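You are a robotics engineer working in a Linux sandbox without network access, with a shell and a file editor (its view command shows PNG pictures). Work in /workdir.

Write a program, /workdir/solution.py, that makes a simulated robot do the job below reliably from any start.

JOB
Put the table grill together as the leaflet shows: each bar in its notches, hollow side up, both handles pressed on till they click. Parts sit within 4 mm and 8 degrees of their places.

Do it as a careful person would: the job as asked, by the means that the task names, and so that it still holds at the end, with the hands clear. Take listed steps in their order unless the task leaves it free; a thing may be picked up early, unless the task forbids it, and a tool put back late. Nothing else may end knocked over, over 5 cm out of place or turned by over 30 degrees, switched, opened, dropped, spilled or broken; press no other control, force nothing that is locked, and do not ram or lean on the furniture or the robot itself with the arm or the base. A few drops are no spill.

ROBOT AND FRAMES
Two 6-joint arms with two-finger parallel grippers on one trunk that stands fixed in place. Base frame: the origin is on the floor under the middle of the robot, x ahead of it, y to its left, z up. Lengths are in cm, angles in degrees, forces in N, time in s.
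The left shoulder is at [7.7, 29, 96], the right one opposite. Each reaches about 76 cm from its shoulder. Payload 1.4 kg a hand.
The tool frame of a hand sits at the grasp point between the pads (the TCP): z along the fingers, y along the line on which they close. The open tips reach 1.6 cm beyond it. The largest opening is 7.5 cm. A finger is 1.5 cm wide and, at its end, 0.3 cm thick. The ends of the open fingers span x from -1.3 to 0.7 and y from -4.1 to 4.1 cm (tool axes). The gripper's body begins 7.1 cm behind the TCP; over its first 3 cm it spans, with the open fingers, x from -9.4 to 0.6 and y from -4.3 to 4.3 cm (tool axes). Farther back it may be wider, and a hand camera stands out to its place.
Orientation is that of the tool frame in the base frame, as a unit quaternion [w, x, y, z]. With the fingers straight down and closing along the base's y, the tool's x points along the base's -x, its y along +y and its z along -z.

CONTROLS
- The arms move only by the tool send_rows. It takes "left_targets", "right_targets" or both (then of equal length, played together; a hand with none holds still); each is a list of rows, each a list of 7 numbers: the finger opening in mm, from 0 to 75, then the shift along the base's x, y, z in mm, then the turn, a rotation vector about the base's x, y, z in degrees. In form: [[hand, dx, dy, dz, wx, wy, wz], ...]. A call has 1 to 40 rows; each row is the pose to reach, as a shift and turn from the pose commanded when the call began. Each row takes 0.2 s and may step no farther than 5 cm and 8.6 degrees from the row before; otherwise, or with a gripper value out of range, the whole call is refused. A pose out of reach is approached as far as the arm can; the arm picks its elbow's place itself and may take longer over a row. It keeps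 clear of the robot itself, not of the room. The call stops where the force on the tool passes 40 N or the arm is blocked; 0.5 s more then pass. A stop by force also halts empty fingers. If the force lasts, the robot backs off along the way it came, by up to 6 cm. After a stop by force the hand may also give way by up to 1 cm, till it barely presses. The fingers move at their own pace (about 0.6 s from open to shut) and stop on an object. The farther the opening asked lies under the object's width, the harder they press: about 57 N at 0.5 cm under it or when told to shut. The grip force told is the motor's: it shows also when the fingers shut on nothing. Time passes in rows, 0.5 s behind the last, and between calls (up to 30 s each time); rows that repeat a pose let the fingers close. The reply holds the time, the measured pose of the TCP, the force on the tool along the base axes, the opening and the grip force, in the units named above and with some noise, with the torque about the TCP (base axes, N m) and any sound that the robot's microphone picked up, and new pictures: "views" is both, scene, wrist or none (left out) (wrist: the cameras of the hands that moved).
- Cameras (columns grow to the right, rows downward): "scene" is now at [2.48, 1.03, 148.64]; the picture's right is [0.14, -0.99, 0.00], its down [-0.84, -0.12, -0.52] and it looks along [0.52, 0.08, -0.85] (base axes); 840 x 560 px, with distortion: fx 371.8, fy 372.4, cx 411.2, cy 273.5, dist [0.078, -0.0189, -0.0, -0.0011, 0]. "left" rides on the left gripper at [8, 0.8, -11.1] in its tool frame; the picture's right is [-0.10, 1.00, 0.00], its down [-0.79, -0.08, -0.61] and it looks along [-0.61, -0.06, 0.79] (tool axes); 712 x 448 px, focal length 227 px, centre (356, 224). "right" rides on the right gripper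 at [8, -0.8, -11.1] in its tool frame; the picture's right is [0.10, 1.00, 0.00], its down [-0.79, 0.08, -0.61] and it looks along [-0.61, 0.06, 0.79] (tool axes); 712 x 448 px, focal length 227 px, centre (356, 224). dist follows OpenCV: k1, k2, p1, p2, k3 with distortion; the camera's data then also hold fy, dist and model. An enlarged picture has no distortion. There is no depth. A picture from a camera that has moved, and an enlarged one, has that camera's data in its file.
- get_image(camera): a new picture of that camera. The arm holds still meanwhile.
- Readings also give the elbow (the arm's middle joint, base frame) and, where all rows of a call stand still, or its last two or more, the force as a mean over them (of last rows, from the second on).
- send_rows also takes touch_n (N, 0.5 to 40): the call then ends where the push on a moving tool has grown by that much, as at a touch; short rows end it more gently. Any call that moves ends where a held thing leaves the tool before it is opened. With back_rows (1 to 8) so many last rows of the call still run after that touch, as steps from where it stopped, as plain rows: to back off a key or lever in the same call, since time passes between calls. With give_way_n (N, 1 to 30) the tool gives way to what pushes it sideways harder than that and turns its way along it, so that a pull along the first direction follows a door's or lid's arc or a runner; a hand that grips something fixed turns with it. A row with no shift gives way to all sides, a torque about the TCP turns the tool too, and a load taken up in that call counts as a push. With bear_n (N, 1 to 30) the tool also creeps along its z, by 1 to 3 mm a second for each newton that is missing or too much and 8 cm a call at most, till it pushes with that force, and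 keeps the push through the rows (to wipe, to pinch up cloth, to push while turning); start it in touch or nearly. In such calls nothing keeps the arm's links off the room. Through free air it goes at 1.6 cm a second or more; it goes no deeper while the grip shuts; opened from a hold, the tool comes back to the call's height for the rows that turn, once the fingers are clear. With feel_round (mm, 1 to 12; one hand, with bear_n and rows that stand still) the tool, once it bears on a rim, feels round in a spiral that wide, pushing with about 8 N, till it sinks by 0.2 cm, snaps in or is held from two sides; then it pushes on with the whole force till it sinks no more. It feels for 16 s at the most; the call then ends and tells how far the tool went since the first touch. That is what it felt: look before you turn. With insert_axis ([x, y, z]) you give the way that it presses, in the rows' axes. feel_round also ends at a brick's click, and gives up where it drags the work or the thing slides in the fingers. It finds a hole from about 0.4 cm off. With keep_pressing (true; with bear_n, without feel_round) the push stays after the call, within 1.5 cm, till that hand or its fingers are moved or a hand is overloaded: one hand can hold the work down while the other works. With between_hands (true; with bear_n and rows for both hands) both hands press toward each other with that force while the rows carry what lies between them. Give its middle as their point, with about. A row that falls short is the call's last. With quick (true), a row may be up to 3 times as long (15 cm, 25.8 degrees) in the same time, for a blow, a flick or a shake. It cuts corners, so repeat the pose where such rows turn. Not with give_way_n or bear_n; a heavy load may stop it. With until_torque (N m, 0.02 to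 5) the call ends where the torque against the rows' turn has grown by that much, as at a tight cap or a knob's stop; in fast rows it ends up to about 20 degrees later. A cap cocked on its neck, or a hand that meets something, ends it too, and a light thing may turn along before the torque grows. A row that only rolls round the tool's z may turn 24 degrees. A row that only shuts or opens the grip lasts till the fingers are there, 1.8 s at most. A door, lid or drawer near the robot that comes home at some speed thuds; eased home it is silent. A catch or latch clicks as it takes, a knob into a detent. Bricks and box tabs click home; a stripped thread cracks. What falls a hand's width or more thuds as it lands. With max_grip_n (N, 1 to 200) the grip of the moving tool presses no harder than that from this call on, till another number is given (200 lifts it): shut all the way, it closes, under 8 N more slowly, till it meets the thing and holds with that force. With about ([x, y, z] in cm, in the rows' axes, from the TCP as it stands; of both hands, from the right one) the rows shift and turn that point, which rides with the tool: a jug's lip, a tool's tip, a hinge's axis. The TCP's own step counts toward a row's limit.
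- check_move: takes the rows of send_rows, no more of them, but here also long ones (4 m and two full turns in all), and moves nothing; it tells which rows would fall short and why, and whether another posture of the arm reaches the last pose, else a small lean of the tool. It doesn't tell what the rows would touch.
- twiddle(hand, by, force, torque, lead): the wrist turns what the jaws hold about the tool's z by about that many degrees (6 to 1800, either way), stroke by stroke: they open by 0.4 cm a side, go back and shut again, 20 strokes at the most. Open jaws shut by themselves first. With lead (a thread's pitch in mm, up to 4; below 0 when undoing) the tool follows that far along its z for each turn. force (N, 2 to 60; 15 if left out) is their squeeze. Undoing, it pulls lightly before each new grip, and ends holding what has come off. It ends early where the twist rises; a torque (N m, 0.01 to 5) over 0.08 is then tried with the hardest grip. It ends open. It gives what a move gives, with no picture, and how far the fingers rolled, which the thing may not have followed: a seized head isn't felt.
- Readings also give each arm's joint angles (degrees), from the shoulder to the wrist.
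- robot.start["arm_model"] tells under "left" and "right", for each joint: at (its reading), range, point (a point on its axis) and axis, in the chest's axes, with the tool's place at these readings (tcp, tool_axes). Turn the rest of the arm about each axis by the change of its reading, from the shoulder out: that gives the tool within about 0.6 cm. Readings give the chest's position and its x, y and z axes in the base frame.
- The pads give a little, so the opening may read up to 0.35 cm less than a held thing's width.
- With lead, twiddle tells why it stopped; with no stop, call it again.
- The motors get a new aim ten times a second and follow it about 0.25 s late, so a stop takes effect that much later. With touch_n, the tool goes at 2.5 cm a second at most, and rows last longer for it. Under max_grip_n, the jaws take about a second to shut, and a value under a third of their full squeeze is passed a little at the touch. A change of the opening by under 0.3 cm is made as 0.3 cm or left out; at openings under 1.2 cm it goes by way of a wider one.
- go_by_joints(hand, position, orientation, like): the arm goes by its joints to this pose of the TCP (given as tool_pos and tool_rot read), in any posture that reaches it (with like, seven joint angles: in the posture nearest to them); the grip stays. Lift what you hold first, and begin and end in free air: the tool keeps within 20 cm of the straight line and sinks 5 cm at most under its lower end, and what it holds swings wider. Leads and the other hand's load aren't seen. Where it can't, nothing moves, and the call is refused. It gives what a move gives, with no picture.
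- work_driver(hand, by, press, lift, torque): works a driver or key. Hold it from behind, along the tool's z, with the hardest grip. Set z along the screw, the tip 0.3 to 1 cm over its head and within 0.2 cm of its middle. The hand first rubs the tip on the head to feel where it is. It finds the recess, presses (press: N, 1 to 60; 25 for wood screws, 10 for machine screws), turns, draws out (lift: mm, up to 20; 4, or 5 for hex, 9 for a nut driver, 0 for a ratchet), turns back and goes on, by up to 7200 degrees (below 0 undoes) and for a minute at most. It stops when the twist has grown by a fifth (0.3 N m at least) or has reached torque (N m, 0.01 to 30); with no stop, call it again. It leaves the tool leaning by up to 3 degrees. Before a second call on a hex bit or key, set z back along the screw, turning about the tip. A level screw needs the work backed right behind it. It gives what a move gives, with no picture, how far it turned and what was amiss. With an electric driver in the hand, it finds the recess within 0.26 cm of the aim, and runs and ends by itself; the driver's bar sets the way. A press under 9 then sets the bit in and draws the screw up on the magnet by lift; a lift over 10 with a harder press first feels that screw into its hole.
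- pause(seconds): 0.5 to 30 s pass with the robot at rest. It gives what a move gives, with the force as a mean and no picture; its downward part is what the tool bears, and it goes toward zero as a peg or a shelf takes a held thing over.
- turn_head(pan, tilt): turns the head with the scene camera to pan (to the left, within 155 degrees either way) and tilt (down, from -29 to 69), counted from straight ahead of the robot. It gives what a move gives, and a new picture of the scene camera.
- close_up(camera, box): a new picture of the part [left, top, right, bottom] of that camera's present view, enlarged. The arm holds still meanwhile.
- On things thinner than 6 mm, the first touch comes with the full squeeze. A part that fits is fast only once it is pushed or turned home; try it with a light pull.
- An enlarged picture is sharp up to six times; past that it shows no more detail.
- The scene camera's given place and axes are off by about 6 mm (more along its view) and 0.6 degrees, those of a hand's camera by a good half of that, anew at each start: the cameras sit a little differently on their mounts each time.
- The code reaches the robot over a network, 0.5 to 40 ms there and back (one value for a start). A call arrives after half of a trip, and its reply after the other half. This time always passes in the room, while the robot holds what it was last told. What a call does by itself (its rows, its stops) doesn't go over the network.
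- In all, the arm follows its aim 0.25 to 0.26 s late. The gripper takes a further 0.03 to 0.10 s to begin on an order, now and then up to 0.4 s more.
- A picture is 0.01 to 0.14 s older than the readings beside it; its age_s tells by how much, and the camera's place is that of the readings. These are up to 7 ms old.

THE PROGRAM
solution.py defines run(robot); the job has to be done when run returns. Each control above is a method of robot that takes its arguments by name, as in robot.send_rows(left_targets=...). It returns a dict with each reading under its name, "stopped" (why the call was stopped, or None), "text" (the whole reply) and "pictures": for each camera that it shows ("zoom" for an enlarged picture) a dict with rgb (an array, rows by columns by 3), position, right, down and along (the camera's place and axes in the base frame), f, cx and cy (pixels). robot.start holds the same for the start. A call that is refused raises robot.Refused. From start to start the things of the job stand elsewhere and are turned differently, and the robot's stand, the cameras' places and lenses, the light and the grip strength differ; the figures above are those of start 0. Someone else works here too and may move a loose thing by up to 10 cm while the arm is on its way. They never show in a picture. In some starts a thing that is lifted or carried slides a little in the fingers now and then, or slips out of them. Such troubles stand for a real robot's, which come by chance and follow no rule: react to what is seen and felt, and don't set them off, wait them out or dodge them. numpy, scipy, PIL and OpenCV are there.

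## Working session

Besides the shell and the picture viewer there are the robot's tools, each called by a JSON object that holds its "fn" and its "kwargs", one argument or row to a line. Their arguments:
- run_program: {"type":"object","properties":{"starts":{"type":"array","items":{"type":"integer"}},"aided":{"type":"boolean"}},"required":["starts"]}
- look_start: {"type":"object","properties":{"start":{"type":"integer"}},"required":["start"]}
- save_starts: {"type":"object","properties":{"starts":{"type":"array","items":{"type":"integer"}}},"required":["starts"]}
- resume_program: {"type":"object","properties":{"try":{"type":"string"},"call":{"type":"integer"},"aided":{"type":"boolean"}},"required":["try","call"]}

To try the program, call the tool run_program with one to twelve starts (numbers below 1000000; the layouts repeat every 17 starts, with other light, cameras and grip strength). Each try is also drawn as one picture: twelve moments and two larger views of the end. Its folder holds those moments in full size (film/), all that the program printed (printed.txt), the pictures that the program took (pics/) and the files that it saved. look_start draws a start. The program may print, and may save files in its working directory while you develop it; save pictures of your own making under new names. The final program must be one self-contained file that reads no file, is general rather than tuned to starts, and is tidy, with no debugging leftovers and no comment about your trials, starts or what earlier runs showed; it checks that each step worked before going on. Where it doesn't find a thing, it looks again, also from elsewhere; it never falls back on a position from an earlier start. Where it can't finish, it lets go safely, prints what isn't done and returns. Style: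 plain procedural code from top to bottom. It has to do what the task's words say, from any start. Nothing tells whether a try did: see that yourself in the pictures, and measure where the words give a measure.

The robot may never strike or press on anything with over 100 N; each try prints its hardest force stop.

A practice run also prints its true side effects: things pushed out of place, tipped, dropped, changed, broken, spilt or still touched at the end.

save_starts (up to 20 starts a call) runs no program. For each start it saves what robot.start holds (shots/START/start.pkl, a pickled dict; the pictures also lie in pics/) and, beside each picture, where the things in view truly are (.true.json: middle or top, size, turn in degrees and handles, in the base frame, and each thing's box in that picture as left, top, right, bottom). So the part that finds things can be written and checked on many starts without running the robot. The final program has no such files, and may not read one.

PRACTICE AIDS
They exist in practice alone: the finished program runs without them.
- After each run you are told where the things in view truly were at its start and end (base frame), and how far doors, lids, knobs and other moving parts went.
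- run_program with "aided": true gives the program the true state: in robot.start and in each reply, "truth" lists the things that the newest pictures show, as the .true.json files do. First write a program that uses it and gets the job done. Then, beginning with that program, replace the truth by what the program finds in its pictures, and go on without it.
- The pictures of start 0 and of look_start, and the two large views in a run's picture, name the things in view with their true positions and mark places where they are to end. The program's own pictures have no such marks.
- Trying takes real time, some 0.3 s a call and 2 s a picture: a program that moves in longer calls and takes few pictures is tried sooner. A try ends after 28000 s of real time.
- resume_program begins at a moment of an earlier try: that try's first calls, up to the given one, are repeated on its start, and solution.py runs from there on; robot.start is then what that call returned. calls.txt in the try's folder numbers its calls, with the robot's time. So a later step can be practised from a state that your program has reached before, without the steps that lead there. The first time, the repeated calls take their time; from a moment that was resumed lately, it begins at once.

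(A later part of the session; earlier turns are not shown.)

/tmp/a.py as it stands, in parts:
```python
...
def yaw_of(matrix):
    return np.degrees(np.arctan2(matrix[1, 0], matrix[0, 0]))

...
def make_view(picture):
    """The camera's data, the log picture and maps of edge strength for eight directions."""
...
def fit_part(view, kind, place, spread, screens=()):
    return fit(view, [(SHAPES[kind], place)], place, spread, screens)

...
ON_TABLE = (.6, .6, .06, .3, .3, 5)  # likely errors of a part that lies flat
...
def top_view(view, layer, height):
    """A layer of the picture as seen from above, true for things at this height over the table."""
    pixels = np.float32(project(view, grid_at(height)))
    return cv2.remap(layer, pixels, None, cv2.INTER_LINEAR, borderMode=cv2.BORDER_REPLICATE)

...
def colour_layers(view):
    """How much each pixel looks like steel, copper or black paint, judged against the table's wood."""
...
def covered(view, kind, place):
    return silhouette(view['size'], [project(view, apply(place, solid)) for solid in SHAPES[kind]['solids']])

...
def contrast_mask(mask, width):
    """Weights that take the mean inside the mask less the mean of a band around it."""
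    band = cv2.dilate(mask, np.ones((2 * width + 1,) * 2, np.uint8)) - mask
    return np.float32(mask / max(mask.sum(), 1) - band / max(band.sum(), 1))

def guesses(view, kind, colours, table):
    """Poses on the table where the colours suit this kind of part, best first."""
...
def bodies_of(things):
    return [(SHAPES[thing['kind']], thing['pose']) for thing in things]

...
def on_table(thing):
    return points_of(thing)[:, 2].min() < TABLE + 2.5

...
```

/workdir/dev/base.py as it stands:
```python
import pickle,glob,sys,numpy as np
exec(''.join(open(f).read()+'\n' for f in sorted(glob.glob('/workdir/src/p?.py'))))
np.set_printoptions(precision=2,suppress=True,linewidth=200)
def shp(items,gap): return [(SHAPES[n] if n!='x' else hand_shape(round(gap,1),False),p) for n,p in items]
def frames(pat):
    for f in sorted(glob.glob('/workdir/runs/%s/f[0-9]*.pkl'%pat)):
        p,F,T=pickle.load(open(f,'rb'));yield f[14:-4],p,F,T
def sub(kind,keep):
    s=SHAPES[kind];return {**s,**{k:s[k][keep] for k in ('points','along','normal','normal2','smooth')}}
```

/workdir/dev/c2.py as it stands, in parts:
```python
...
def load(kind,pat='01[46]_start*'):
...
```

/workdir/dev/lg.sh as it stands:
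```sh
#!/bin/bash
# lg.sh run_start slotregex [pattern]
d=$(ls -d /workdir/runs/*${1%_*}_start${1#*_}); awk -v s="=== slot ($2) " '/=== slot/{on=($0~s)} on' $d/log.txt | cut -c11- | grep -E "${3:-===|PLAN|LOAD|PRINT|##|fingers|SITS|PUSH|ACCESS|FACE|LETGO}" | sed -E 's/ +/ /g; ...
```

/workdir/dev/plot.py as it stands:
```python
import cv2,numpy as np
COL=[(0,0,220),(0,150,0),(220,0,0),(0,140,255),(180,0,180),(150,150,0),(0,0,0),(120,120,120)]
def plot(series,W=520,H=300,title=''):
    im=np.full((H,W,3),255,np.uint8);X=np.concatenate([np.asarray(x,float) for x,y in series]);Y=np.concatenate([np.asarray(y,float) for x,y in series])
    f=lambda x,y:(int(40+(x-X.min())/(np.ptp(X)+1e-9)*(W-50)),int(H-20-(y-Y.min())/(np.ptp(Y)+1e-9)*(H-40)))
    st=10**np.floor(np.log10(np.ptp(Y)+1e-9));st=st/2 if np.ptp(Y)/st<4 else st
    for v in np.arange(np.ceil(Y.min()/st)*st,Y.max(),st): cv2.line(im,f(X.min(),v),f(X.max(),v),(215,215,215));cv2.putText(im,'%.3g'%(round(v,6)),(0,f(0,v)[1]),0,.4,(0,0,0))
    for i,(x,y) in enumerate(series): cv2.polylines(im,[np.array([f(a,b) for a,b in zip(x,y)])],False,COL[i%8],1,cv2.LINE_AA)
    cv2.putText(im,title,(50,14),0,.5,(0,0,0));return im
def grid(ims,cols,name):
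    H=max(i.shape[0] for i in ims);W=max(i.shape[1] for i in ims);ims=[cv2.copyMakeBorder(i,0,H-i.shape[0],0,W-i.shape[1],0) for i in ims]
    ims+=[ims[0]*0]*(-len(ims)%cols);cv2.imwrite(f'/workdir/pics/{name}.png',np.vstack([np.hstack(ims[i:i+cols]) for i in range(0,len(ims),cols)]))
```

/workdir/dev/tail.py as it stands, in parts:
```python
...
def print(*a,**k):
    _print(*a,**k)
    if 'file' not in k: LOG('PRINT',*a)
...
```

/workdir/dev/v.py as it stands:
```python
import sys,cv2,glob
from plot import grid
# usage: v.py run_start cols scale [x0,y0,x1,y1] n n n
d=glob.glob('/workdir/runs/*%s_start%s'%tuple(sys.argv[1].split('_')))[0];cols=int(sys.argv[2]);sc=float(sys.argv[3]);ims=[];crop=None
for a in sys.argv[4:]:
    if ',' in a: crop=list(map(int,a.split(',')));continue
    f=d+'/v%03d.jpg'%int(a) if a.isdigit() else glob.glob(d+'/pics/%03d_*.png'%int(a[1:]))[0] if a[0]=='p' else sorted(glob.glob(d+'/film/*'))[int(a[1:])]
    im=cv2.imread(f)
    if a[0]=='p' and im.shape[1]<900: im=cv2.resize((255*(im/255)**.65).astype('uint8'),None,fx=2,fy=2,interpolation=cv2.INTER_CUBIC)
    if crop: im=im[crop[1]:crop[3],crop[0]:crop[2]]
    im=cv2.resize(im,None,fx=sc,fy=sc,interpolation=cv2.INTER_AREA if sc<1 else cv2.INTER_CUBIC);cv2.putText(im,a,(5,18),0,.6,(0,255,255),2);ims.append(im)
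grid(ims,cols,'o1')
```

{"fn": "run_program", "kwargs": {
  "starts": [51,52,53,54,55,56,57,58,59,60,61,62]
}}

```text
start 51: the program ran to its end; ended at 875 s after 434 calls; force stops 0; side effects: none; picture: runs/033_start51/film.png
truly, at the start (base frame, cm): table grill middle [55.8, 4.5, 79.2], turned -89.0 degrees; ash pan middle [64.8, 32.4, 75.1], turned -94.0 degrees; coal grate middle [67.1, -30.3, 75.1], turned 149.0 degrees; grease cup middle [39.5, -35.7, 75.8], turned -177.0 degrees; grease gutter middle [33.0, 4.3, 74.8], turned -88.0 degrees; grill bar middle [41.5, 24.5, 75.0], turned -90.0 degrees; grill bar middle [41.2, 29.9, 75.0], turned -95.0 degrees; grill bar middle [42.1, 41.7, 75.0], turned -127.0 degrees; grill bar middle [41.1, -15.0, 75.0], turned -89.0 degrees; grill bar middle [41.3, -22.3, 75.0], turned -78.0 degrees; grill bar middle [41.1, -2.6, 75.0], turned -9.0 degrees; wooden handle middle [32.5, 18.7, 75.5], turned -87.0 degrees; wooden handle middle [39.5, 12.1, 75.5], turned 17.0 degrees; long mixer tube middle [40.0, -42.0, 77.7], turned -90.0 degrees; long mixer tube middle [47.0, -47.0, 77.7], turned -90.0 degrees; short mixer tube middle [38.0, -50.0, 76.5], turned -90.0 degrees
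truly, at the end (base frame, cm): table grill middle [55.8, 4.5, 79.2], turned -89.0 degrees; ash pan middle [58.3, 4.5, 79.0], turned -89.0 degrees; coal grate middle [58.2, 4.5, 81.5], turned -89.0 degrees; grease cup middle [47.9, 4.3, 78.8], turned -108.0 degrees; grease gutter middle [48.8, 4.5, 82.0], turned -89.0 degrees; grill bar middle [58.0, 6.3, 84.1], turned -89.0 degrees; grill bar middle [58.0, 9.9, 84.1], turned -89.0 degrees; grill bar middle [57.9, 13.5, 84.1], turned -89.0 degrees; grill bar middle [58.3, -0.9, 84.1], turned -89.0 degrees; grill bar middle [58.1, -4.5, 84.1], turned -89.0 degrees; grill bar middle [58.1, 2.7, 84.1], turned -89.0 degrees; wooden handle middle [58.1, 18.8, 83.7], turned 128.0 degrees; wooden handle middle [58.4, -9.8, 83.7], turned -90.0 degrees; brass jet middle [38.0, -58.0, 75.1], turned -90.0 degrees; brass jet middle [38.0, -64.0, 75.1], turned -90.0 degrees; short mixer tube middle [38.0, -50.0, 76.5], turned -90.0 degrees

start 52: the program ran to its end; ended at 913 s after 469 calls; force stops 0; side effects: none; picture: runs/033_start52/film.png
truly, at the start (base frame, cm): table grill middle [56.7, 10.3, 79.2], turned -88.0 degrees; ash pan middle [60.9, 40.4, 75.1], turned -85.0 degrees; coal grate middle [65.1, -22.0, 75.1], turned -68.0 degrees; grease cup middle [41.3, 2.7, 75.8], turned -82.0 degrees; grease gutter middle [34.6, 4.8, 74.8], turned -93.0 degrees; grill bar middle [42.5, 30.1, 75.0], turned -90.0 degrees; grill bar middle [43.2, 35.0, 75.0], turned -87.0 degrees; grill bar middle [42.4, 44.6, 75.0], turned 111.0 degrees; grill bar middle [42.2, -10.4, 75.0], turned -88.0 degrees; grill bar middle [40.2, -17.9, 75.0], turned -102.0 degrees; grill bar middle [43.5, -30.9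, 75.0], turned 93.0 degrees; wooden handle middle [38.3, 22.1, 75.5], turned -87.0 degrees; wooden handle middle [40.8, 13.8, 75.5], turned 120.0 degrees; long mixer tube middle [40.0, -37.0, 77.7], turned -90.0 degrees; short mixer tube middle [38.0, -45.0, 76.5], turned -90.0 degrees
truly, at the end (base frame, cm): table grill middle [56.7, 10.3, 79.2], turned -88.0 degrees; ash pan middle [59.1, 10.4, 79.0], turned -88.0 degrees; coal grate middle [59.1, 10.4, 81.5], turned -87.0 degrees; grease cup middle [48.8, 10.1, 78.8], turned 12.0 degrees; grease gutter middle [50.0, 10.1, 82.0], turned -88.0 degrees; grill bar middle [58.9, 12.2, 84.1], turned -88.0 degrees; grill bar middle [58.7, 15.8, 84.1], turned -88.0 degrees; grill bar middle [58.6, 19.4, 84.1], turned 92.0 degrees; grill bar middle [59.0, 8.6, 84.1], turned -88.0 degrees; grill bar middle [59.1, 5.0, 84.1], turned -88.0 degrees; grill bar middle [59.3, 1.4, 84.1], turned 92.0 degrees; wooden handle middle [58.6, 24.7, 83.7], turned 130.0 degrees; wooden handle middle [59.7, -3.9, 83.7], turned -95.0 degrees; brass jet middle [38.0, -59.0, 75.1], turned -90.0 degrees; brass jet middle [38.0, -53.0, 75.1], turned -90.0 degrees; brass jet middle [38.0, -65.0, 75.1], turned -90.0 degrees

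start 53: the program ran to its end; ended at 1093 s after 563 calls; force stops 0; side effects: none; picture: runs/033_start53/film.png
truly, at the start (base frame, cm): table grill middle [63.4, 4.5, 79.2], turned -91.0 degrees; ash pan middle [66.0, 37.4, 75.1], turned -75.0 degrees; coal grate middle [77.0, -26.0, 75.1], turned 119.0 degrees; grease cup middle [45.5, -6.2, 75.8], turned -111.0 degrees; grease gutter middle [39.1, -0.1, 74.8], turned -87.0 degrees; grill bar middle [44.9, 24.9, 75.0], turned -96.0 degrees; grill bar middle [46.5, 29.5, 75.0], turned -90.0 degrees; grill bar middle [49.5, 42.1, 75.0], turned -25.0 degrees; grill bar middle [46.3, -14.6, 75.0], turned -90.0 degrees; grill bar middle [53.8, -23.0, 75.0], turned -77.0 degrees; grill bar middle [48.8, -35.3, 75.0], turned -90.0 degrees; wooden handle middle [38.6, 35.1, 75.5], turned -180.0 degrees; wooden handle middle [45.6, 2.9, 75.5], turned -57.0 degrees; long mixer tube middle [45.0, -42.0, 77.7], turned -90.0 degrees
truly, at the end (base frame, cm): table grill middle [63.4, 4.5, 79.2], turned -91.0 degrees; ash pan middle [65.8, 4.5, 79.0], turned -91.0 degrees; coal grate middle [65.9, 4.5, 81.5], turned 89.0 degrees; grease cup middle [55.5, 4.6, 78.8], turned -82.0 degrees; grease gutter middle [56.4, 4.7, 82.0], turned -91.0 degrees; grill bar middle [65.7, 6.3, 84.1], turned -91.0 degrees; grill bar middle [65.7, 9.9, 84.1], turned -91.0 degrees; grill bar middle [65.7, 13.5, 84.1], turned -91.0 degrees; grill bar middle [65.8, 2.7, 84.1], turned -91.0 degrees; grill bar middle [65.7, -0.9, 84.1], turned -91.0 degrees; grill bar middle [65.6, -4.5, 84.1], turned -91.0 degrees; wooden handle middle [66.0, 18.8, 83.7], turned 131.0 degrees; wooden handle middle [65.7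, -9.8, 83.7], turned -138.0 degrees; brass jet middle [43.0, -58.0, 75.1], turned -90.0 degrees; brass jet middle [43.0, -64.0, 75.1], turned -90.0 degrees; short mixer tube middle [43.0, -50.0, 76.5], turned -90.0 degrees
the bar is no longer where it was

start 54: the program ran to its end; ended at 912 s after 464 calls; force stops 0; side effects: none; picture: runs/033_start54/film.png
truly, at the start (base frame, cm): table grill middle [60.0, -5.0, 79.2], turned -90.0 degrees; ash pan middle [66.7, 25.1, 75.1], turned -91.0 degrees; coal grate middle [69.5, -39.3, 75.1], turned -124.0 degrees; grease cup middle [43.7, -15.5, 75.8], turned -47.0 degrees; grease gutter middle [37.7, -8.2, 74.8], turned -92.0 degrees; grill bar middle [48.4, 14.7, 75.0], turned -91.0 degrees; grill bar middle [46.0, 21.6, 75.0], turned -79.0 degrees; grill bar middle [48.2, 33.4, 75.0], turned -122.0 degrees; grill bar middle [44.3, -24.2, 75.0], turned -87.0 degrees; grill bar middle [44.2, -29.5, 75.0], turned -86.0 degrees; grill bar middle [45.8, -37.5, 75.0], turned -102.0 degrees; wooden handle middle [44.3, 8.2, 75.5], turned -150.0 degrees; wooden handle middle [43.6, -2.6, 75.5], turned 82.0 degrees; long mixer tube middle [45.0, -52.0, 77.7], turned -90.0 degrees
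truly, at the end (base frame, cm): table grill middle [60.0, -5.0, 79.2], turned -90.0 degrees; ash pan middle [62.5, -5.0, 79.0], turned -90.0 degrees; coal grate middle [62.6, -5.0, 81.5], turned -91.0 degrees; grease cup middle [52.1, -5.1, 78.8], turned -47.0 degrees; grease gutter middle [53.2, -5.2, 82.0], turned -91.0 degrees; grill bar middle [62.3, -3.2, 84.1], turned -90.0 degrees; grill bar middle [62.4, 0.4, 84.1], turned -90.0 degrees; grill bar middle [62.3, 4.0, 84.1], turned -90.0 degrees; grill bar middle [62.4, -6.8, 84.1], turned -90.0 degrees; grill bar middle [62.4, -10.4, 84.1], turned -90.0 degrees; grill bar middle [62.4, -14.0, 84.1], turned -90.0 degrees; wooden handle middle [62.5, 9.3, 83.7], turned 130.0 degrees; wooden handle middle [62.5, -19.3, 83.7], turned -99.0 degrees; short mixer tube middle [43.0, -60.0, 76.5], turned -90.0 degrees; long mixer tube middle [45.0, -52.0, 77.7], turned -90.0 degrees; brass jet middle [43.0, -68.0, 75.1], turned -90.0 degrees
the pan is no longer where it was

start 55: the program ran to its end; ended at 1005 s after 507 calls; force stops 0; side effects: none; picture: runs/033_start55/film.png
truly, at the start (base frame, cm): table grill middle [60.1, 15.0, 79.2], turned -87.0 degrees; ash pan middle [66.2, 51.2, 75.1], turned -102.0 degrees; coal grate middle [74.1, -18.7, 75.1], turned -157.0 degrees; grease cup middle [44.8, 3.4, 75.8], turned 11.0 degrees; grease gutter middle [37.7, 11.2, 74.8], turned -82.0 degrees; grill bar middle [49.9, 35.2, 75.0], turned -93.0 degrees; grill bar middle [44.5, 42.5, 75.0], turned -84.0 degrees; grill bar middle [43.7, 49.0, 75.0], turned 84.0 degrees; grill bar middle [45.4, -5.1, 75.0], turned -95.0 degrees; grill bar middle [46.2, -10.5, 75.0], turned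 -97.0 degrees; grill bar middle [46.8, -22.1, 75.0], turned 125.0 degrees; wooden handle middle [41.2, 26.6, 75.5], turned 120.0 degrees; wooden handle middle [36.2, 34.5, 75.5], turned 80.0 degrees; short mixer tube middle [43.0, -40.0, 76.5], turned -90.0 degrees; long mixer tube middle [45.0, -32.0, 77.7], turned -90.0 degrees; brass jet middle [43.0, -48.0, 75.1], turned -90.0 degrees
truly, at the end (base frame, cm): table grill middle [60.1, 15.0, 79.2], turned -87.0 degrees; ash pan middle [62.6, 15.1, 79.0], turned -87.0 degrees; coal grate middle [62.6, 15.2, 81.5], turned -86.0 degrees; grease cup middle [52.2, 14.6, 78.8], turned 40.0 degrees; grease gutter middle [53.4, 14.6, 82.0], turned -87.0 degrees; grill bar middle [62.4, 16.9, 84.1], turned -87.0 degrees; grill bar middle [62.1, 20.5, 84.1], turned -87.0 degrees; grill bar middle [62.0, 24.1, 84.1], turned 93.0 degrees; grill bar middle [62.8, 9.8, 84.1], turned -87.0 degrees; grill bar middle [62.9, 6.1, 84.1], turned -87.0 degrees; grill bar middle [62.5, 13.3, 84.1], turned 93.0 degrees; wooden handle middle [63.4, 0.9, 83.7], turned -157.0 degrees; wooden handle middle [61.8, 29.4, 83.7], turned 139.0 degrees; brass jet middle [43.0, -60.0, 75.1], turned -90.0 degrees; brass jet middle [43.0, -54.0, 75.1], turned -90.0 degrees; brass jet middle [43.0, -48.0, 75.1], turned -90.0 degrees
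the bar is no longer where it was
the bar slipped out of the fingers

start 56: the program ran to its end; ended at 1034 s after 532 calls; force stops 0; side effects: none; picture: runs/033_start56/film.png
truly, at the start (base frame, cm): table grill middle [61.5, -0.8, 79.2], turned -89.0 degrees; ash pan middle [65.7, 32.8, 75.1], turned 84.0 degrees; coal grate middle [77.8, -32.0, 75.1], turned -116.0 degrees; grease cup middle [45.7, -30.1, 75.8], turned -177.0 degrees; grease gutter middle [36.5, -1.2, 74.8], turned -89.0 degrees; grill bar middle [45.7, 20.6, 75.0], turned -92.0 degrees; grill bar middle [47.5, 25.8, 75.0], turned -94.0 degrees; grill bar middle [44.5, 32.9, 75.0], turned 101.0 degrees; grill bar middle [46.8, -20.2, 75.0], turned -90.0 degrees; grill bar middle [47.7, -24.1, 75.0], turned -88.0 degrees; grill bar middle [56.7, -39.6, 75.0], turned -159.0 degrees; wooden handle middle [44.6, 4.2, 75.5], turned -19.0 degrees; wooden handle middle [45.5, -5.5, 75.5], turned -116.0 degrees; long mixer tube middle [45.0, -47.0, 77.7], turned -90.0 degrees; short mixer tube middle [43.0, -55.0, 76.5], turned -90.0 degrees; brass jet middle [43.0, -63.0, 75.1], turned -90.0 degrees
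truly, at the end (base frame, cm): table grill middle [61.5, -0.8, 79.2], turned -89.0 degrees; ash pan middle [64.0, -0.8, 79.0], turned 91.0 degrees; coal grate middle [64.1, -0.6, 81.5], turned -89.0 degrees; grease cup middle [53.6, -0.9, 78.8], turned 112.0 degrees; grease gutter middle [54.7, -1.0, 82.0], turned -89.0 degrees; grill bar middle [63.9, 1.0, 84.1], turned -89.0 degrees; grill bar middle [63.7, 4.6, 84.1], turned -89.0 degrees; grill bar middle [63.6, 8.2, 84.1], turned 91.0 degrees; grill bar middle [63.9, -2.6, 84.1], turned -89.0 degrees; grill bar middle [63.8, -6.2, 84.1], turned -89.0 degrees; grill bar middle [63.8, -9.8, 84.1], turned -89.0 degrees; wooden handle middle [63.7, 13.5, 83.7], turned 100.0 degrees; wooden handle middle [64.1, -15.1, 83.7], turned -141.0 degrees; short mixer tube middle [43.0, -55.0, 76.5], turned -90.0 degrees; brass jet middle [43.0, -63.0, 75.1], turned -90.0 degrees; long mixer tube middle [45.0, -47.0, 77.7], turned -90.0 degrees

start 57: the program ran to its end; ended at 1006 s after 505 calls; force stops 0; side effects: none; picture: runs/033_start57/film.png
truly, at the start (base frame, cm): table grill middle [58.3, 0.2, 79.2], turned -93.0 degrees; ash pan middle [63.7, 27.8, 75.1], turned -91.0 degrees; coal grate middle [78.3, -31.7, 75.1], turned 117.0 degrees; grease cup middle [60.5, -27.8, 75.8], turned 170.0 degrees; grease gutter middle [36.0, 1.9, 74.8], turned -89.0 degrees; grill bar middle [46.5, 19.5, 75.0], turned -90.0 degrees; grill bar middle [46.3, 24.5, 75.0], turned -89.0 degrees; grill bar middle [53.4, 40.8, 75.0], turned 80.0 degrees; grill bar middle [47.7, -19.9, 75.0], turned -96.0 degrees; grill bar middle [46.5, -24.5, 75.0], turned -90.0 degrees; grill bar middle [42.5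, -36.6, 75.0], turned -124.0 degrees; wooden handle middle [42.5, -13.3, 75.5], turned 52.0 degrees; wooden handle middle [41.7, 13.5, 75.5], turned 169.0 degrees; long mixer tube middle [45.0, -47.0, 77.7], turned -90.0 degrees; short mixer tube middle [43.0, -55.0, 76.5], turned -90.0 degrees; brass jet middle [43.0, -63.0, 75.1], turned -90.0 degrees
truly, at the end (base frame, cm): table grill middle [58.3, 0.2, 79.2], turned -93.0 degrees; ash pan middle [60.7, 0.0, 79.0], turned -93.0 degrees; coal grate middle [60.8, 0.1, 81.5], turned 87.0 degrees; grease cup middle [50.4, 0.5, 78.8], turned 165.0 degrees; grease gutter middle [51.6, 0.5, 82.0], turned -93.0 degrees; grill bar middle [60.8, 1.8, 84.1], turned -93.0 degrees; grill bar middle [61.1, 5.4, 84.1], turned -93.0 degrees; grill bar middle [61.0, 9.0, 84.1], turned 87.0 degrees; grill bar middle [60.6, -1.7, 84.1], turned -93.0 degrees; grill bar middle [60.3, -5.3, 84.1], turned -93.0 degrees; grill bar middle [60.2, -8.9, 84.1], turned -93.0 degrees; wooden handle middle [60.1, -14.2, 83.7], turned -90.0 degrees; wooden handle middle [61.5, 14.3, 83.7], turned 118.0 degrees; short mixer tube middle [43.0, -55.0, 76.5], turned -90.0 degrees; brass jet middle [43.0, -63.0, 75.1], turned -90.0 degrees; brass jet middle [43.0, -69.0, 75.1], turned -90.0 degrees

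start 58: the program ran to its end; ended at 966 s after 486 calls; force stops 0; side effects: none; picture: runs/033_start58/film.png
truly, at the start (base frame, cm): table grill middle [55.0, -5.0, 79.2], turned -90.0 degrees; ash pan middle [60.7, 23.8, 75.1], turned -90.0 degrees; coal grate middle [70.7, -40.5, 75.1], turned 163.0 degrees; grease cup middle [32.1, -21.3, 75.8], turned -99.0 degrees; grease gutter middle [34.0, -4.4, 74.8], turned -78.0 degrees; grill bar middle [39.5, 15.7, 75.0], turned -90.0 degrees; grill bar middle [39.6, 21.8, 75.0], turned -84.0 degrees; grill bar middle [37.2, 33.4, 75.0], turned -134.0 degrees; grill bar middle [47.3, -25.0, 75.0], turned -90.0 degrees; grill bar middle [47.2, -43.7, 75.0], turned 91.0 degrees; grill bar middle [42.6, -34.7, 75.0], turned -100.0 degrees; wooden handle middle [35.1, 9.6, 75.5], turned -4.0 degrees; wooden handle middle [41.4, -3.3, 75.5], turned 176.0 degrees; long mixer tube middle [40.0, -52.0, 77.7], turned -90.0 degrees; long mixer tube middle [47.0, -57.0, 77.7], turned -90.0 degrees
truly, at the end (base frame, cm): table grill middle [55.0, -5.0, 79.2], turned -90.0 degrees; ash pan middle [57.5, -5.1, 79.0], turned -90.0 degrees; coal grate middle [57.5, -5.1, 81.5], turned 90.0 degrees; grease cup middle [47.2, -5.1, 78.8], turned 176.0 degrees; grease gutter middle [48.3, -5.1, 82.0], turned -90.0 degrees; grill bar middle [57.3, -3.2, 84.1], turned -90.0 degrees; grill bar middle [57.3, 0.4, 84.1], turned -90.0 degrees; grill bar middle [57.5, 4.0, 84.1], turned -90.0 degrees; grill bar middle [57.3, -6.8, 84.1], turned -90.0 degrees; grill bar middle [57.3, -14.0, 84.1], turned 90.0 degrees; grill bar middle [57.3, -10.4, 84.1], turned -90.0 degrees; wooden handle middle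 [57.5, 9.3, 83.7], turned 88.0 degrees; wooden handle middle [57.5, -19.3, 83.7], turned -140.0 degrees; short mixer tube middle [38.0, -60.0, 76.5], turned -90.0 degrees; long mixer tube middle [40.0, -52.0, 77.7], turned -90.0 degrees; brass jet middle [38.0, -68.0, 75.1], turned -90.0 degrees
the bar slipped out of the fingers

start 59: the program ran to its end; ended at 1194 s after 599 calls; force stops 0; side effects: none; picture: runs/033_start59/film.png
truly, at the start (base frame, cm): table grill middle [55.2, 10.4, 79.2], turned -89.0 degrees; ash pan middle [59.6, 41.7, 75.1], turned -94.0 degrees; coal grate middle [62.7, -24.3, 75.1], turned -71.0 degrees; grease cup middle [37.7, -30.8, 75.8], turned -175.0 degrees; grease gutter middle [36.6, 5.1, 74.8], turned -75.0 degrees; grill bar middle [41.5, 29.5, 75.0], turned -90.0 degrees; grill bar middle [41.5, 34.5, 75.0], turned -90.0 degrees; grill bar middle [36.3, 47.3, 75.0], turned 1.0 degrees; grill bar middle [40.1, -9.6, 75.0], turned -89.0 degrees; grill bar middle [40.9, -15.8, 75.0], turned -90.0 degrees; grill bar middle [41.5, -19.5, 75.0], turned -90.0 degrees; wooden handle middle [36.8, 20.4, 75.5], turned -168.0 degrees; wooden handle middle [42.7, 41.2, 75.5], turned -139.0 degrees; short mixer tube middle [38.0, -45.0, 76.5], turned -90.0 degrees; long mixer tube middle [40.0, -37.0, 77.7], turned -90.0 degrees; brass jet middle [38.0, -53.0, 75.1], turned -90.0 degrees
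truly, at the end (base frame, cm): table grill middle [55.2, 10.4, 79.2], turned -89.0 degrees; ash pan middle [57.6, 10.4, 79.0], turned -89.0 degrees; coal grate middle [57.7, 10.4, 81.5], turned -89.0 degrees; grease cup middle [47.4, 10.2, 78.8], turned -133.0 degrees; grease gutter middle [48.2, 10.3, 82.0], turned -89.0 degrees; grill bar middle [57.7, 5.0, 84.1], turned -89.0 degrees; grill bar middle [57.6, 8.6, 84.1], turned -89.0 degrees; grill bar middle [57.4, 12.2, 84.1], turned -89.0 degrees; grill bar middle [57.7, 1.4, 84.1], turned -89.0 degrees; grill bar middle [57.3, 19.4, 84.1], turned -89.0 degrees; grill bar middle [57.5, 15.8, 84.1], turned -89.0 degrees; wooden handle middle [57.9, -3.9, 83.7], turned -129.0 degrees; wooden handle middle [57.4, 24.7, 83.7], turned 141.0 degrees; brass jet middle [38.0, -59.0, 75.1], turned -90.0 degrees; brass jet middle [38.0, -65.0, 75.1], turned -90.0 degrees; brass jet middle [38.0, -53.0, 75.1], turned -90.0 degrees
the pan does not go down into its place
there is no way to take the bar
there is no way to take the bar
the handle slipped out of the fingers

start 60: the program ran to its end; ended at 1001 s after 503 calls; force stops 0; side effects: none; picture: runs/033_start60/film.png
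truly, at the start (base frame, cm): table grill middle [55.0, 5.0, 79.2], turned -90.0 degrees; ash pan middle [61.3, 36.9, 75.1], turned -79.0 degrees; coal grate middle [69.1, -23.7, 75.1], turned -173.0 degrees; grease cup middle [38.8, 2.9, 75.8], turned -156.0 degrees; grease gutter middle [31.2, 0.6, 74.8], turned -89.0 degrees; grill bar middle [41.5, 24.5, 75.0], turned -90.0 degrees; grill bar middle [39.3, 28.1, 75.0], turned -90.0 degrees; grill bar middle [40.2, 35.5, 75.0], turned -68.0 degrees; grill bar middle [41.7, -14.8, 75.0], turned -97.0 degrees; grill bar middle [39.4, -20.2, 75.0], turned -94.0 degrees; grill bar middle [41.8, -29.5, 75.0], turned -81.0 degrees; wooden handle middle [41.7, 20.1, 75.5], turned -173.0 degrees; wooden handle middle [39.0, 12.6, 75.5], turned -156.0 degrees; long mixer tube middle [40.0, -42.0, 77.7], turned -90.0 degrees
truly, at the end (base frame, cm): table grill middle [55.0, 5.0, 79.2], turned -90.0 degrees; ash pan middle [57.6, 5.0, 79.0], turned -90.0 degrees; coal grate middle [57.5, 5.1, 81.5], turned -90.0 degrees; grease cup middle [47.1, 5.1, 78.8], turned -71.0 degrees; grease gutter middle [48.1, 5.1, 82.0], turned -90.0 degrees; grill bar middle [57.3, 6.8, 84.1], turned -90.0 degrees; grill bar middle [57.4, 10.4, 84.1], turned -90.0 degrees; grill bar middle [57.3, 14.0, 84.1], turned -90.0 degrees; grill bar middle [57.3, 3.2, 84.1], turned -90.0 degrees; grill bar middle [57.3, -0.4, 84.1], turned -90.0 degrees; grill bar middle [57.3, -4.0, 84.1], turned -90.0 degrees; wooden handle middle [57.5, 19.3, 83.7], turned 141.0 degrees; wooden handle middle [57.5, -9.3, 83.7], turned -133.0 degrees; brass jet middle [38.0, -58.0, 75.1], turned -90.0 degrees; brass jet middle [38.0, -64.0, 75.1], turned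 -90.0 degrees; short mixer tube middle [38.0, -50.0, 76.5], turned -90.0 degrees

start 61: the program ran to its end; ended at 1180 s after 629 calls; force stops 0; side effects: none; picture: runs/033_start61/film.png
truly, at the start (base frame, cm): table grill middle [59.6, -3.5, 79.2], turned -91.0 degrees; ash pan middle [66.5, 26.0, 75.1], turned -91.0 degrees; coal grate middle [76.3, -32.9, 75.1], turned -6.0 degrees; grease cup middle [44.5, -4.0, 75.8], turned 44.0 degrees; grease gutter middle [37.2, 0.7, 74.8], turned -97.0 degrees; grill bar middle [48.9, 33.6, 75.0], turned -77.0 degrees; grill bar middle [45.4, 19.9, 75.0], turned -91.0 degrees; grill bar middle [48.8, 24.6, 75.0], turned -85.0 degrees; grill bar middle [49.8, -25.2, 75.0], turned -87.0 degrees; grill bar middle [46.5, -29.5, 75.0], turned -90.0 degrees; grill bar middle [48.8, -38.0, 75.0], turned -82.0 degrees; wooden handle middle [43.3, 15.3, 75.5], turned -29.0 degrees; wooden handle middle [41.0, -16.5, 75.5], turned 162.0 degrees; long mixer tube middle [45.0, -52.0, 77.7], turned -90.0 degrees
truly, at the end (base frame, cm): table grill middle [59.6, -3.5, 79.2], turned -91.0 degrees; ash pan middle [62.1, -3.5, 79.0], turned -92.0 degrees; coal grate middle [62.1, -3.5, 81.5], turned -92.0 degrees; grease cup middle [51.7, -3.3, 78.8], turned 26.0 degrees; grease gutter middle [52.7, -3.3, 82.0], turned -92.0 degrees; grill bar middle [62.1, 5.4, 84.1], turned -91.0 degrees; grill bar middle [61.9, -1.8, 84.1], turned -91.0 degrees; grill bar middle [62.1, 1.8, 84.1], turned -91.0 degrees; grill bar middle [61.9, -5.4, 84.1], turned -91.0 degrees; grill bar middle [61.7, -12.6, 84.1], turned -91.0 degrees; grill bar middle [61.7, -9.0, 84.1], turned -91.0 degrees; wooden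 handle middle [62.4, 10.7, 83.7], turned 100.0 degrees; wooden handle middle [61.7, -17.9, 83.7], turned -133.0 degrees; short mixer tube middle [43.0, -60.0, 76.5], turned -90.0 degrees; long mixer tube middle [45.0, -52.0, 77.7], turned -90.0 degrees; brass jet middle [43.0, -68.0, 75.1], turned -90.0 degrees
the bar does not go down into its place

start 62: the program ran to its end; ended at 1219 s after 641 calls; force stops 0; side effects: none; picture: runs/033_start62/film.png
truly, at the start (base frame, cm): table grill middle [60.1, 5.0, 79.2], turned -90.0 degrees; ash pan middle [64.2, 33.3, 75.1], turned -89.0 degrees; coal grate middle [67.7, -25.1, 75.1], turned 86.0 degrees; grease cup middle [46.1, 9.6, 75.8], turned 180.0 degrees; grease gutter middle [40.2, 7.2, 74.8], turned -91.0 degrees; grill bar middle [46.7, 25.0, 75.0], turned -87.0 degrees; grill bar middle [46.4, 30.7, 75.0], turned -91.0 degrees; grill bar middle [46.5, 34.5, 75.0], turned -90.0 degrees; grill bar middle [45.5, -14.8, 75.0], turned -89.0 degrees; grill bar middle [46.3, -22.0, 75.0], turned -84.0 degrees; grill bar middle [45.2, -30.7, 75.0], turned 67.0 degrees; wooden handle middle [51.6, 46.5, 75.5], turned -8.0 degrees; wooden handle middle [38.8, 44.4, 75.5], turned 106.0 degrees; long mixer tube middle [45.0, -42.0, 77.7], turned -90.0 degrees; short mixer tube middle [43.0, -50.0, 76.5], turned -90.0 degrees; long mixer tube middle [52.0, -47.0, 77.7], turned -90.0 degrees
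truly, at the end (base frame, cm): table grill middle [60.1, 5.0, 79.2], turned -90.0 degrees; ash pan middle [62.6, 4.9, 79.0], turned -90.0 degrees; coal grate middle [62.5, 5.0, 81.5], turned 90.0 degrees; grease cup middle [52.1, 5.0, 78.8], turned -152.0 degrees; grease gutter middle [53.3, 5.0, 82.0], turned -90.0 degrees; grill bar middle [62.4, 6.8, 84.1], turned -90.0 degrees; grill bar middle [62.3, 10.4, 84.1], turned -90.0 degrees; grill bar middle [62.5, 14.0, 84.1], turned -90.0 degrees; grill bar middle [62.3, 3.2, 84.1], turned -90.0 degrees; grill bar middle [62.4, -0.4, 84.1], turned -90.0 degrees; grill bar middle [62.3, -4.0, 84.1], turned 90.0 degrees; wooden handle middle [62.5, 19.3, 83.7], turned 110.0 degrees; wooden handle middle [62.5, -9.3, 83.7], turned -120.0 degrees; brass jet middle [43.0, -58.0, 75.1], turned -90.0 degrees; short mixer tube middle [43.0, -50.0, 76.5], turned -90.0 degrees; brass jet middle [43.0, -64.0, 75.1], turned -90.0 degrees
the gutter does not go down into its place
the bar does not sit as it should
the right arm stopped in row 20 (right hand): the arm was blocked; the commanded pose is now the measured one
```

```bash
cd /workdir; dev/lg.sh 033_59 '0' '===|PLAN|PRINT|##|LOWER|LOAD|fingers|SITS' | head -30;  dev/lg.sh 033_59 '[4-9]' '===|PLAN|PRINT|##|ACCESS|INSPECT|table|FALLEN' | head -60
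```

```text
=== slot 0 pan call 5
PLAN pan 0.2 left (59.9 42.1 76.0 y-4 t36 l0) (57.9 10.6 80.0 y1 t36 l0) 
 fingers 0 4.97 50.3
 LOAD 31 est [2.43 31.31 2.27] tilt 0 slid 0.0 1
 LOAD 34 est [-0.27 -0.04 11.27] tilt 1 slid 0.0 0
 LOAD 37 est [0.3 -0.11 7.39] tilt 2 slid 0.0 0
 LOWER False pan [0. 0.] [0.15 -0.03 0.64 0.38 -0.16 0.19]
 LOAD 47 est [-0.01 -0.03 7.21] tilt 1 slid 0.0 0
 LOWER False pan [-0.22 0. ] [0.17 -0.11 0.79 0.26 -0.23 -0.01]
 LOAD 57 est [0.45 0.03 6.82] tilt 1 slid 0.0 0
 LOWER False pan [0.22 0. ] [0.64 -0.03 1.06 0.25 -1.27 0.22]
 LOAD 76 est [0.22 -0.01 7.01] tilt 1 slid 0.0 0
 LOWER False pan [0. 0.22] [0.28 0.19 0.63 0.32 -0.08 0.38]
 LOAD 93 est [0.14 -0.28 6.61] tilt 1 slid 0.0 0
 LOWER False pan [0. -0.22] [0.33 -0.24 0.62 0.2 -0.33 0.16]
PRINT the pan does not go down into its place
 fingers 7 7.04 0.0
=== slot 0 pan call 113
PLAN pan 0.2 left (51.9 14.5 86.5 y2 t38 l0) (57.8 10.7 80.0 y1 t38 l0) 
 fingers 0 4.97 49.8
 LOAD 123 est [-5.96 3.98 13.06] tilt 0 slid 0.0 1
 LOAD 125 est [-0.36 0.07 11.45] tilt 1 slid 0.0 0
 LOAD 131 est [0.3 -0.15 7.24] tilt 2 slid 0.0 0
 LOWER True pan [0. 0.] [0. -0.02 0.15 0.61 0.35 -0.16]
 fingers 7 6.97 0.1
 SITS True 140 pan est [-0.16 -0.06 4.11] tilt 1 0.78 0.78 0.80
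=== slot 4 bar call 272
 INSPECT 273 bar [41.63 -15.68 73.87] roll 0 -> 1 None 1:267 1:256 -102:15 168:4 -90:-29 89:-51
PLAN bar inf
 INSPECT 274 bar [40.78 -9.49 73.88] roll -0 -> 0 None 0:251 1:239 -97:41 -93:-30 164:-41 180:-55
PLAN bar 5.5 right (37.3 -8.7 76.9 y1 t44 l0) (55.0 2.5 86.1 y1 t44 l0) 
table gri(58,11,1) han(37,21,101 r89) han(43,41,132 r88) bar(42,30,0) bar(42,35,0) bar(42,-16,1) bar(37,48,92) MISSING bar
FALLEN gri(58,11,1) bar(49,-21,-9 r-173) 
=== slot 5 bar call 309
 INSPECT 310 bar [46.79 -20.2 75.93] roll -173 -> -165 None -165:-110 1:-131 1:-135 -180:-167 -106:-180 -91:-198
PLAN bar inf
 INSPECT 311 bar [41.64 -15.68 73.87] roll 0 -> 1 None 1:266 1:258 -162:21 -90:-14 -102:-19 101:-80
PLAN bar inf
 INSPECT 312 bar [42.12 29.7 73.89] roll -0 -> -1 None -1:259 -1:245 -86:36 -89:27 165:5 178:-5
PLAN bar 0.8 left (40.1 29.7 76.3 y0 t38 l-1) (56.4 5.2 85.5 y1 t38 l0) 
table gri(58,11,1) han(37,21,102 r89) han(43,41,132 r88) bar(42,-16,1) bar(42,35,0) bar(37,48,92) MISSING bar
FALLEN gri(58,11,1) bar(74,35,88 r-131) 
=== slot 6 bar call 344
 INSPECT 345 bar [72.96 34.95 76. ] roll -131 -> -175 None -175:-42 73:-58 21:-62 -91:-89 90:-112 2:-167
PLAN bar inf
 INSPECT 346 bar [41.64 -15.68 73.87] roll 0 -> 1 None 1:261 1:252 -102:0 -90:-23 90:-51 101:-66
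PLAN bar inf
 INSPECT 347 bar [42.12 34.71 73.92] roll -0 -> -1 None -2:246 -1:242 -94:36 160:11 180:9 97:-37
PLAN bar 0.8 left (40.1 34.8 76.4 y0 t30 l-1) (56.4 8.8 85.5 y1 t30 l0) 
table gri(58,11,1) han(37,21,102 r89) han(43,41,132 r89) bar(42,-16,1) bar(37,48,92) MISSING bar
FALLEN gri(58,11,1) MISSING bar
=== slot 7 bar call 377
 INSPECT 378 bar [41.65 -15.69 73.87] roll 0 -> 1 None 1:263 1:246 -102:16 156:-20 -90:-21 86:-22
PLAN bar inf
 INSPECT 379 bar [36.82 47.56 73.92] roll 0 -> 1 None 2:273 1:273 -99:45 -180:17 -180:15 88:-7
PLAN bar 0.7 left (36.9 45.6 76.4 y92 t30 l1) (56.3 12.4 85.5 y1 t30 l0) 
table gri(58,11,1) han(37,21,102 r89) han(43,41,132 r89) bar(42,-16,1) MISSING bar
FALLEN gri(58,11,1) MISSING bar
=== slot 8 bar call 409
 INSPECT 410 bar [41.63 -15.68 73.87] roll 0 -> 1 None 1:268 1:179 -102:23 -162:11 -90:-14 90:-49
PLAN bar inf
ACCESS
PRINT there is no way to take the bar
table gri(58,11,1) han(37,21,102 r88) han(43,42,133 r89) bar(42,-16,1) MISSING bar
FALLEN gri(58,11,1) MISSING bar
=== slot 8 bar call 415
 INSPECT 416 bar [41.57 -15.6 73.91] roll -0 -> 1 None 1:251 1:250 -103:35 -90:8 98:-36 -180:-41
PLAN bar inf
ACCESS
PRINT there is no way to take the bar
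table gri(58,11,1) han(43,41,131 r89) han(37,21,101 r89) bar(42,-16,1) bar(42,-19,0) 
=== slot 8 bar call 421
 INSPECT 422 bar [42.2 -19.43 73.9 ] roll 0 -> 1 None 1:258 -2:51 71:28 -91:10 -103:10 -165:-7
PLAN bar 4.9 left (40.2 -19.5 76.4 y0 t50 l1) (56.2 15.9 85.5 y1 t50 l0) 
table gri(58,11,1) han(37,21,102 r89) han(43,41,132 r89) bar(42,-16,0) 
=== slot 9 bar call 451
 INSPECT 452 bar [41.63 -15.68 73.86] roll 0 -> 1 None 1:289 1:280 -102:4 -162:0 76:-11 90:-42
PLAN bar 6.6 left (38.1 -16.7 76.8 y1 t44 l1) (54.6 18.6 86.1 y1 t44 l0) 
table gri(58,11,1) han(37,21,102 r89) han(43,41,132 r89) 
```

```bash
cd /workdir; ls runs/033_start59/ | grep -E "^v(30|34|41|42)" | tr '\n' ' '; ls runs/033_start59/pics | grep -E "^(30|41|42)" | tr '\n' ' '; cd dev; python v.py 033_59 2 0.55 309 310 421 422
```

```text
v301.jpg v309.jpg v344.jpg v345.jpg v346.jpg v347.jpg v410.jpg v415.jpg v416.jpg v421.jpg v422.jpg v426.jpg v428.jpg 306_left.json 306_left.png 416_left.json 416_left.png 421_scene.json 421_scene.png 422_zoom.json 422_zoom.png 423_zoom.json 423_zoom.png 424_zoom.json 424_zoom.png 425_zoom.json 425_zoom.png 428_left.json 428_left.png 
```

View /workdir/pics/o1.png

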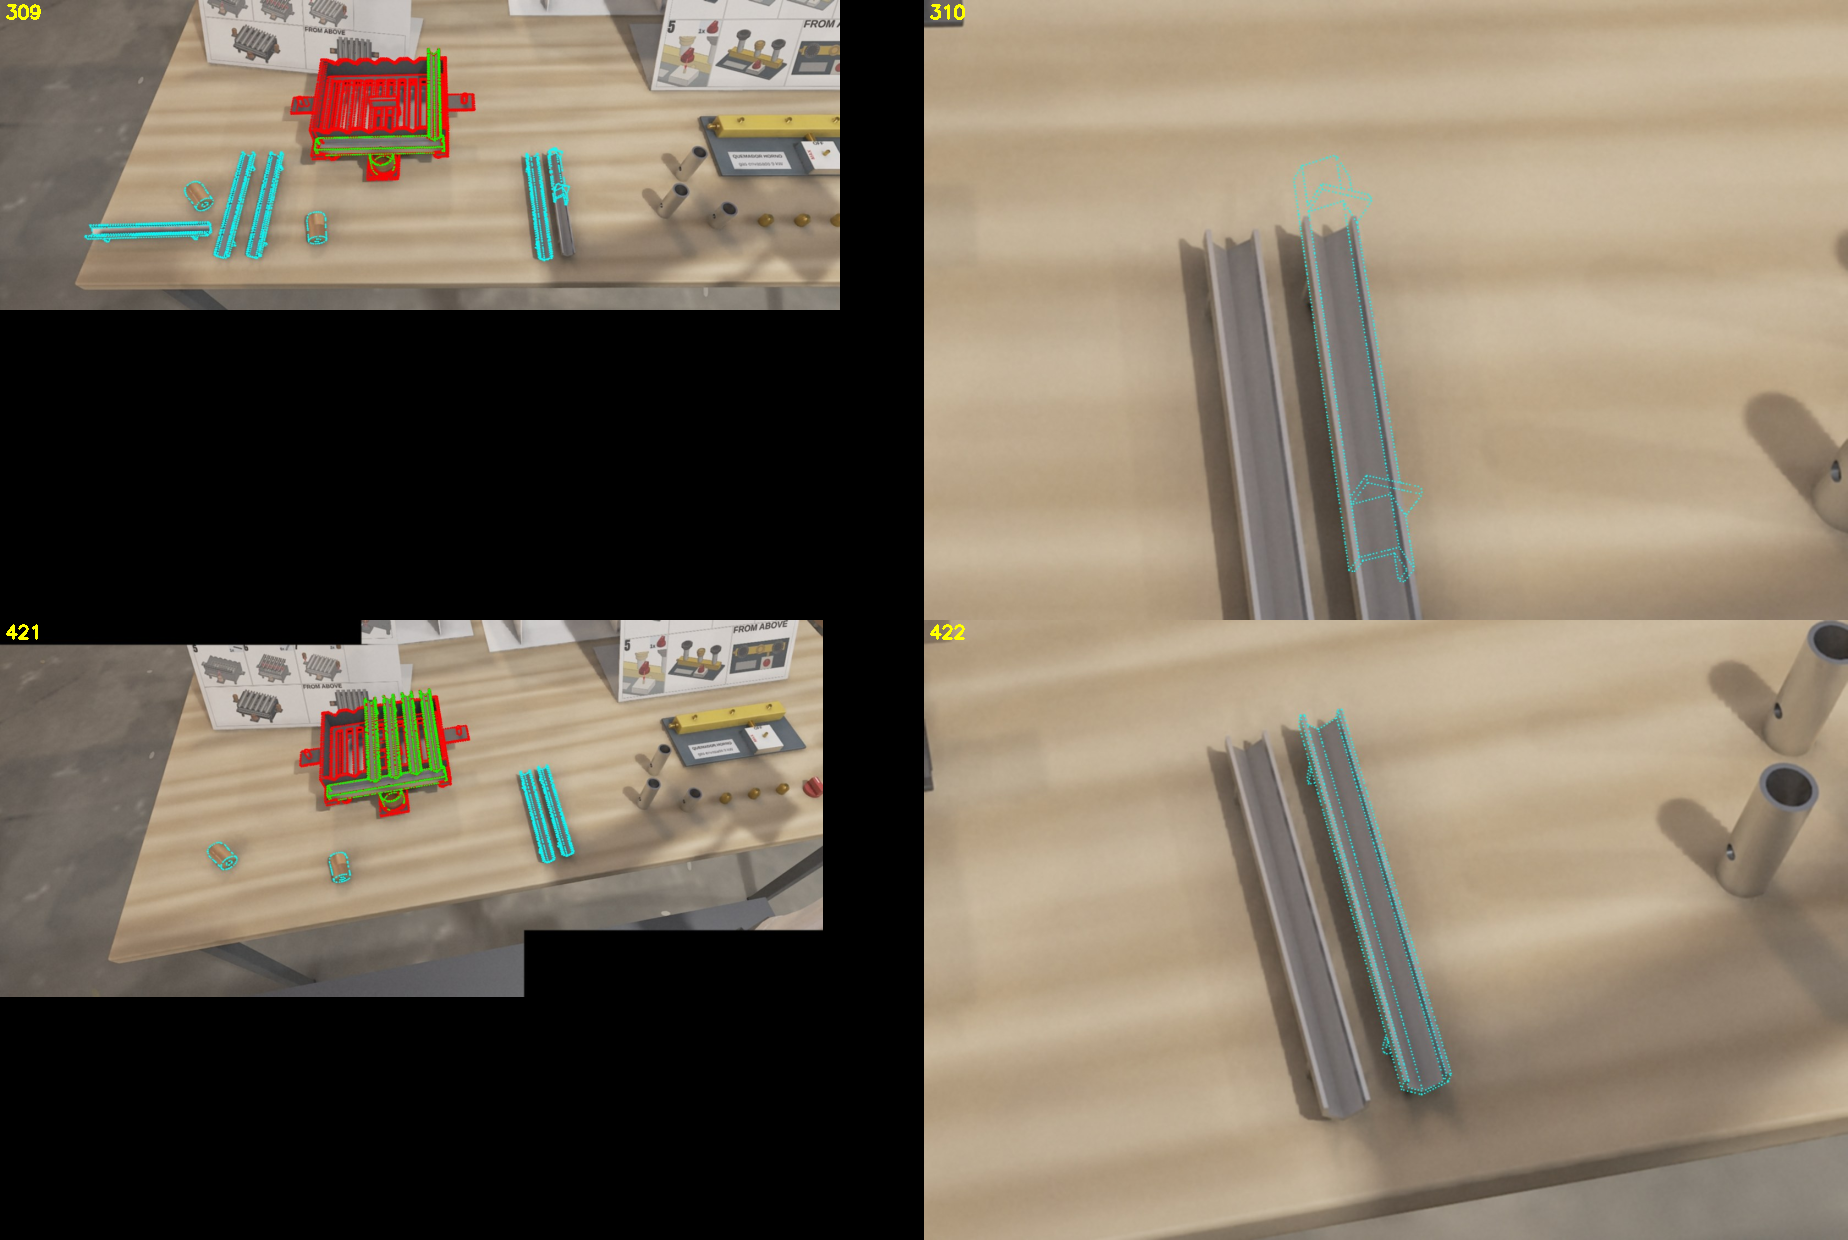

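```bash
cd /workdir; cat > dev/t_g.py <<'E'
exec(open('/workdir/dev/base.py').read())
d='/workdir/runs/%s/'%sys.argv[1];n=int(sys.argv[2])
p,F,T=pickle.load(open(d+'f%03d.pkl'%n,'rb'));W=pickle.load(open(d+'w%03d.pkl'%n,'rb'))
v=make_view(p);L=colour_layers(v);v['pose']=W['head']['pose']
things=[t for t in W['things'] if t['kind']=='grill' or not on_table(t)];S=bodies_of(things)
for g in guesses(v,'bar',L['bar'],L['table']):
    P,s=fit_part(v,'bar',g,ON_TABLE,S);print(g[:2,3],round(yaw_of(g)),P[:2,3],'%.2f %.2f'%(s,(contrast_mask(covered(v,'bar',P),6)*L['bar']).sum()))
top=top_view(v,L['bar'],1.3);im=np.hstack([np.dstack([top*255]*3),top_view(v,np.float32(p['rgb'][:,:,::-1]),1.3)])[:220,:][::-1]
cv2.imwrite('/workdir/pics/o1.png',cv2.resize(np.vstack([im[:,:504][:,::-1],im[:,504:][:,::-1]]),None,fx=2,fy=2))
E
python dev/t_g.py 033_start59 377
```

```text
[ 42.  -19.5] 0 [ 41.83 -17.6 ] 0.76 -0.32
[ 41.75 -15.75] 0 [ 41.63 -15.7 ] 0.77 0.78
[36.75 45.5 ] 92 [36.8  47.53] 0.71 0.65
[ 67.25 -50.  ] 88 [ 66.1  -50.26] 0.46 0.16
[73.75 39.5 ] 84 [71.95 38.32] 0.48 -0.04
[ 76.   -41.25] 0 [ 75.76 -38.94] 0.35 -0.13
[83.  50.5] 20 [82.97 51.96] 0.41 -0.11
[ 53.25 -49.  ] 0 [ 52.21 -48.5 ] 0.34 0.26
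[53.75  8.75] 92 [53.75  8.75] 0.00 0.38
[60.75  0.5 ] 0 [60.75  0.5 ] 0.00 0.36[ WARN:0@2.962] global loadsave.cpp:1063 imwrite_ Unsupported depth image for selected encoder is fallbacked to CV_8U.
```

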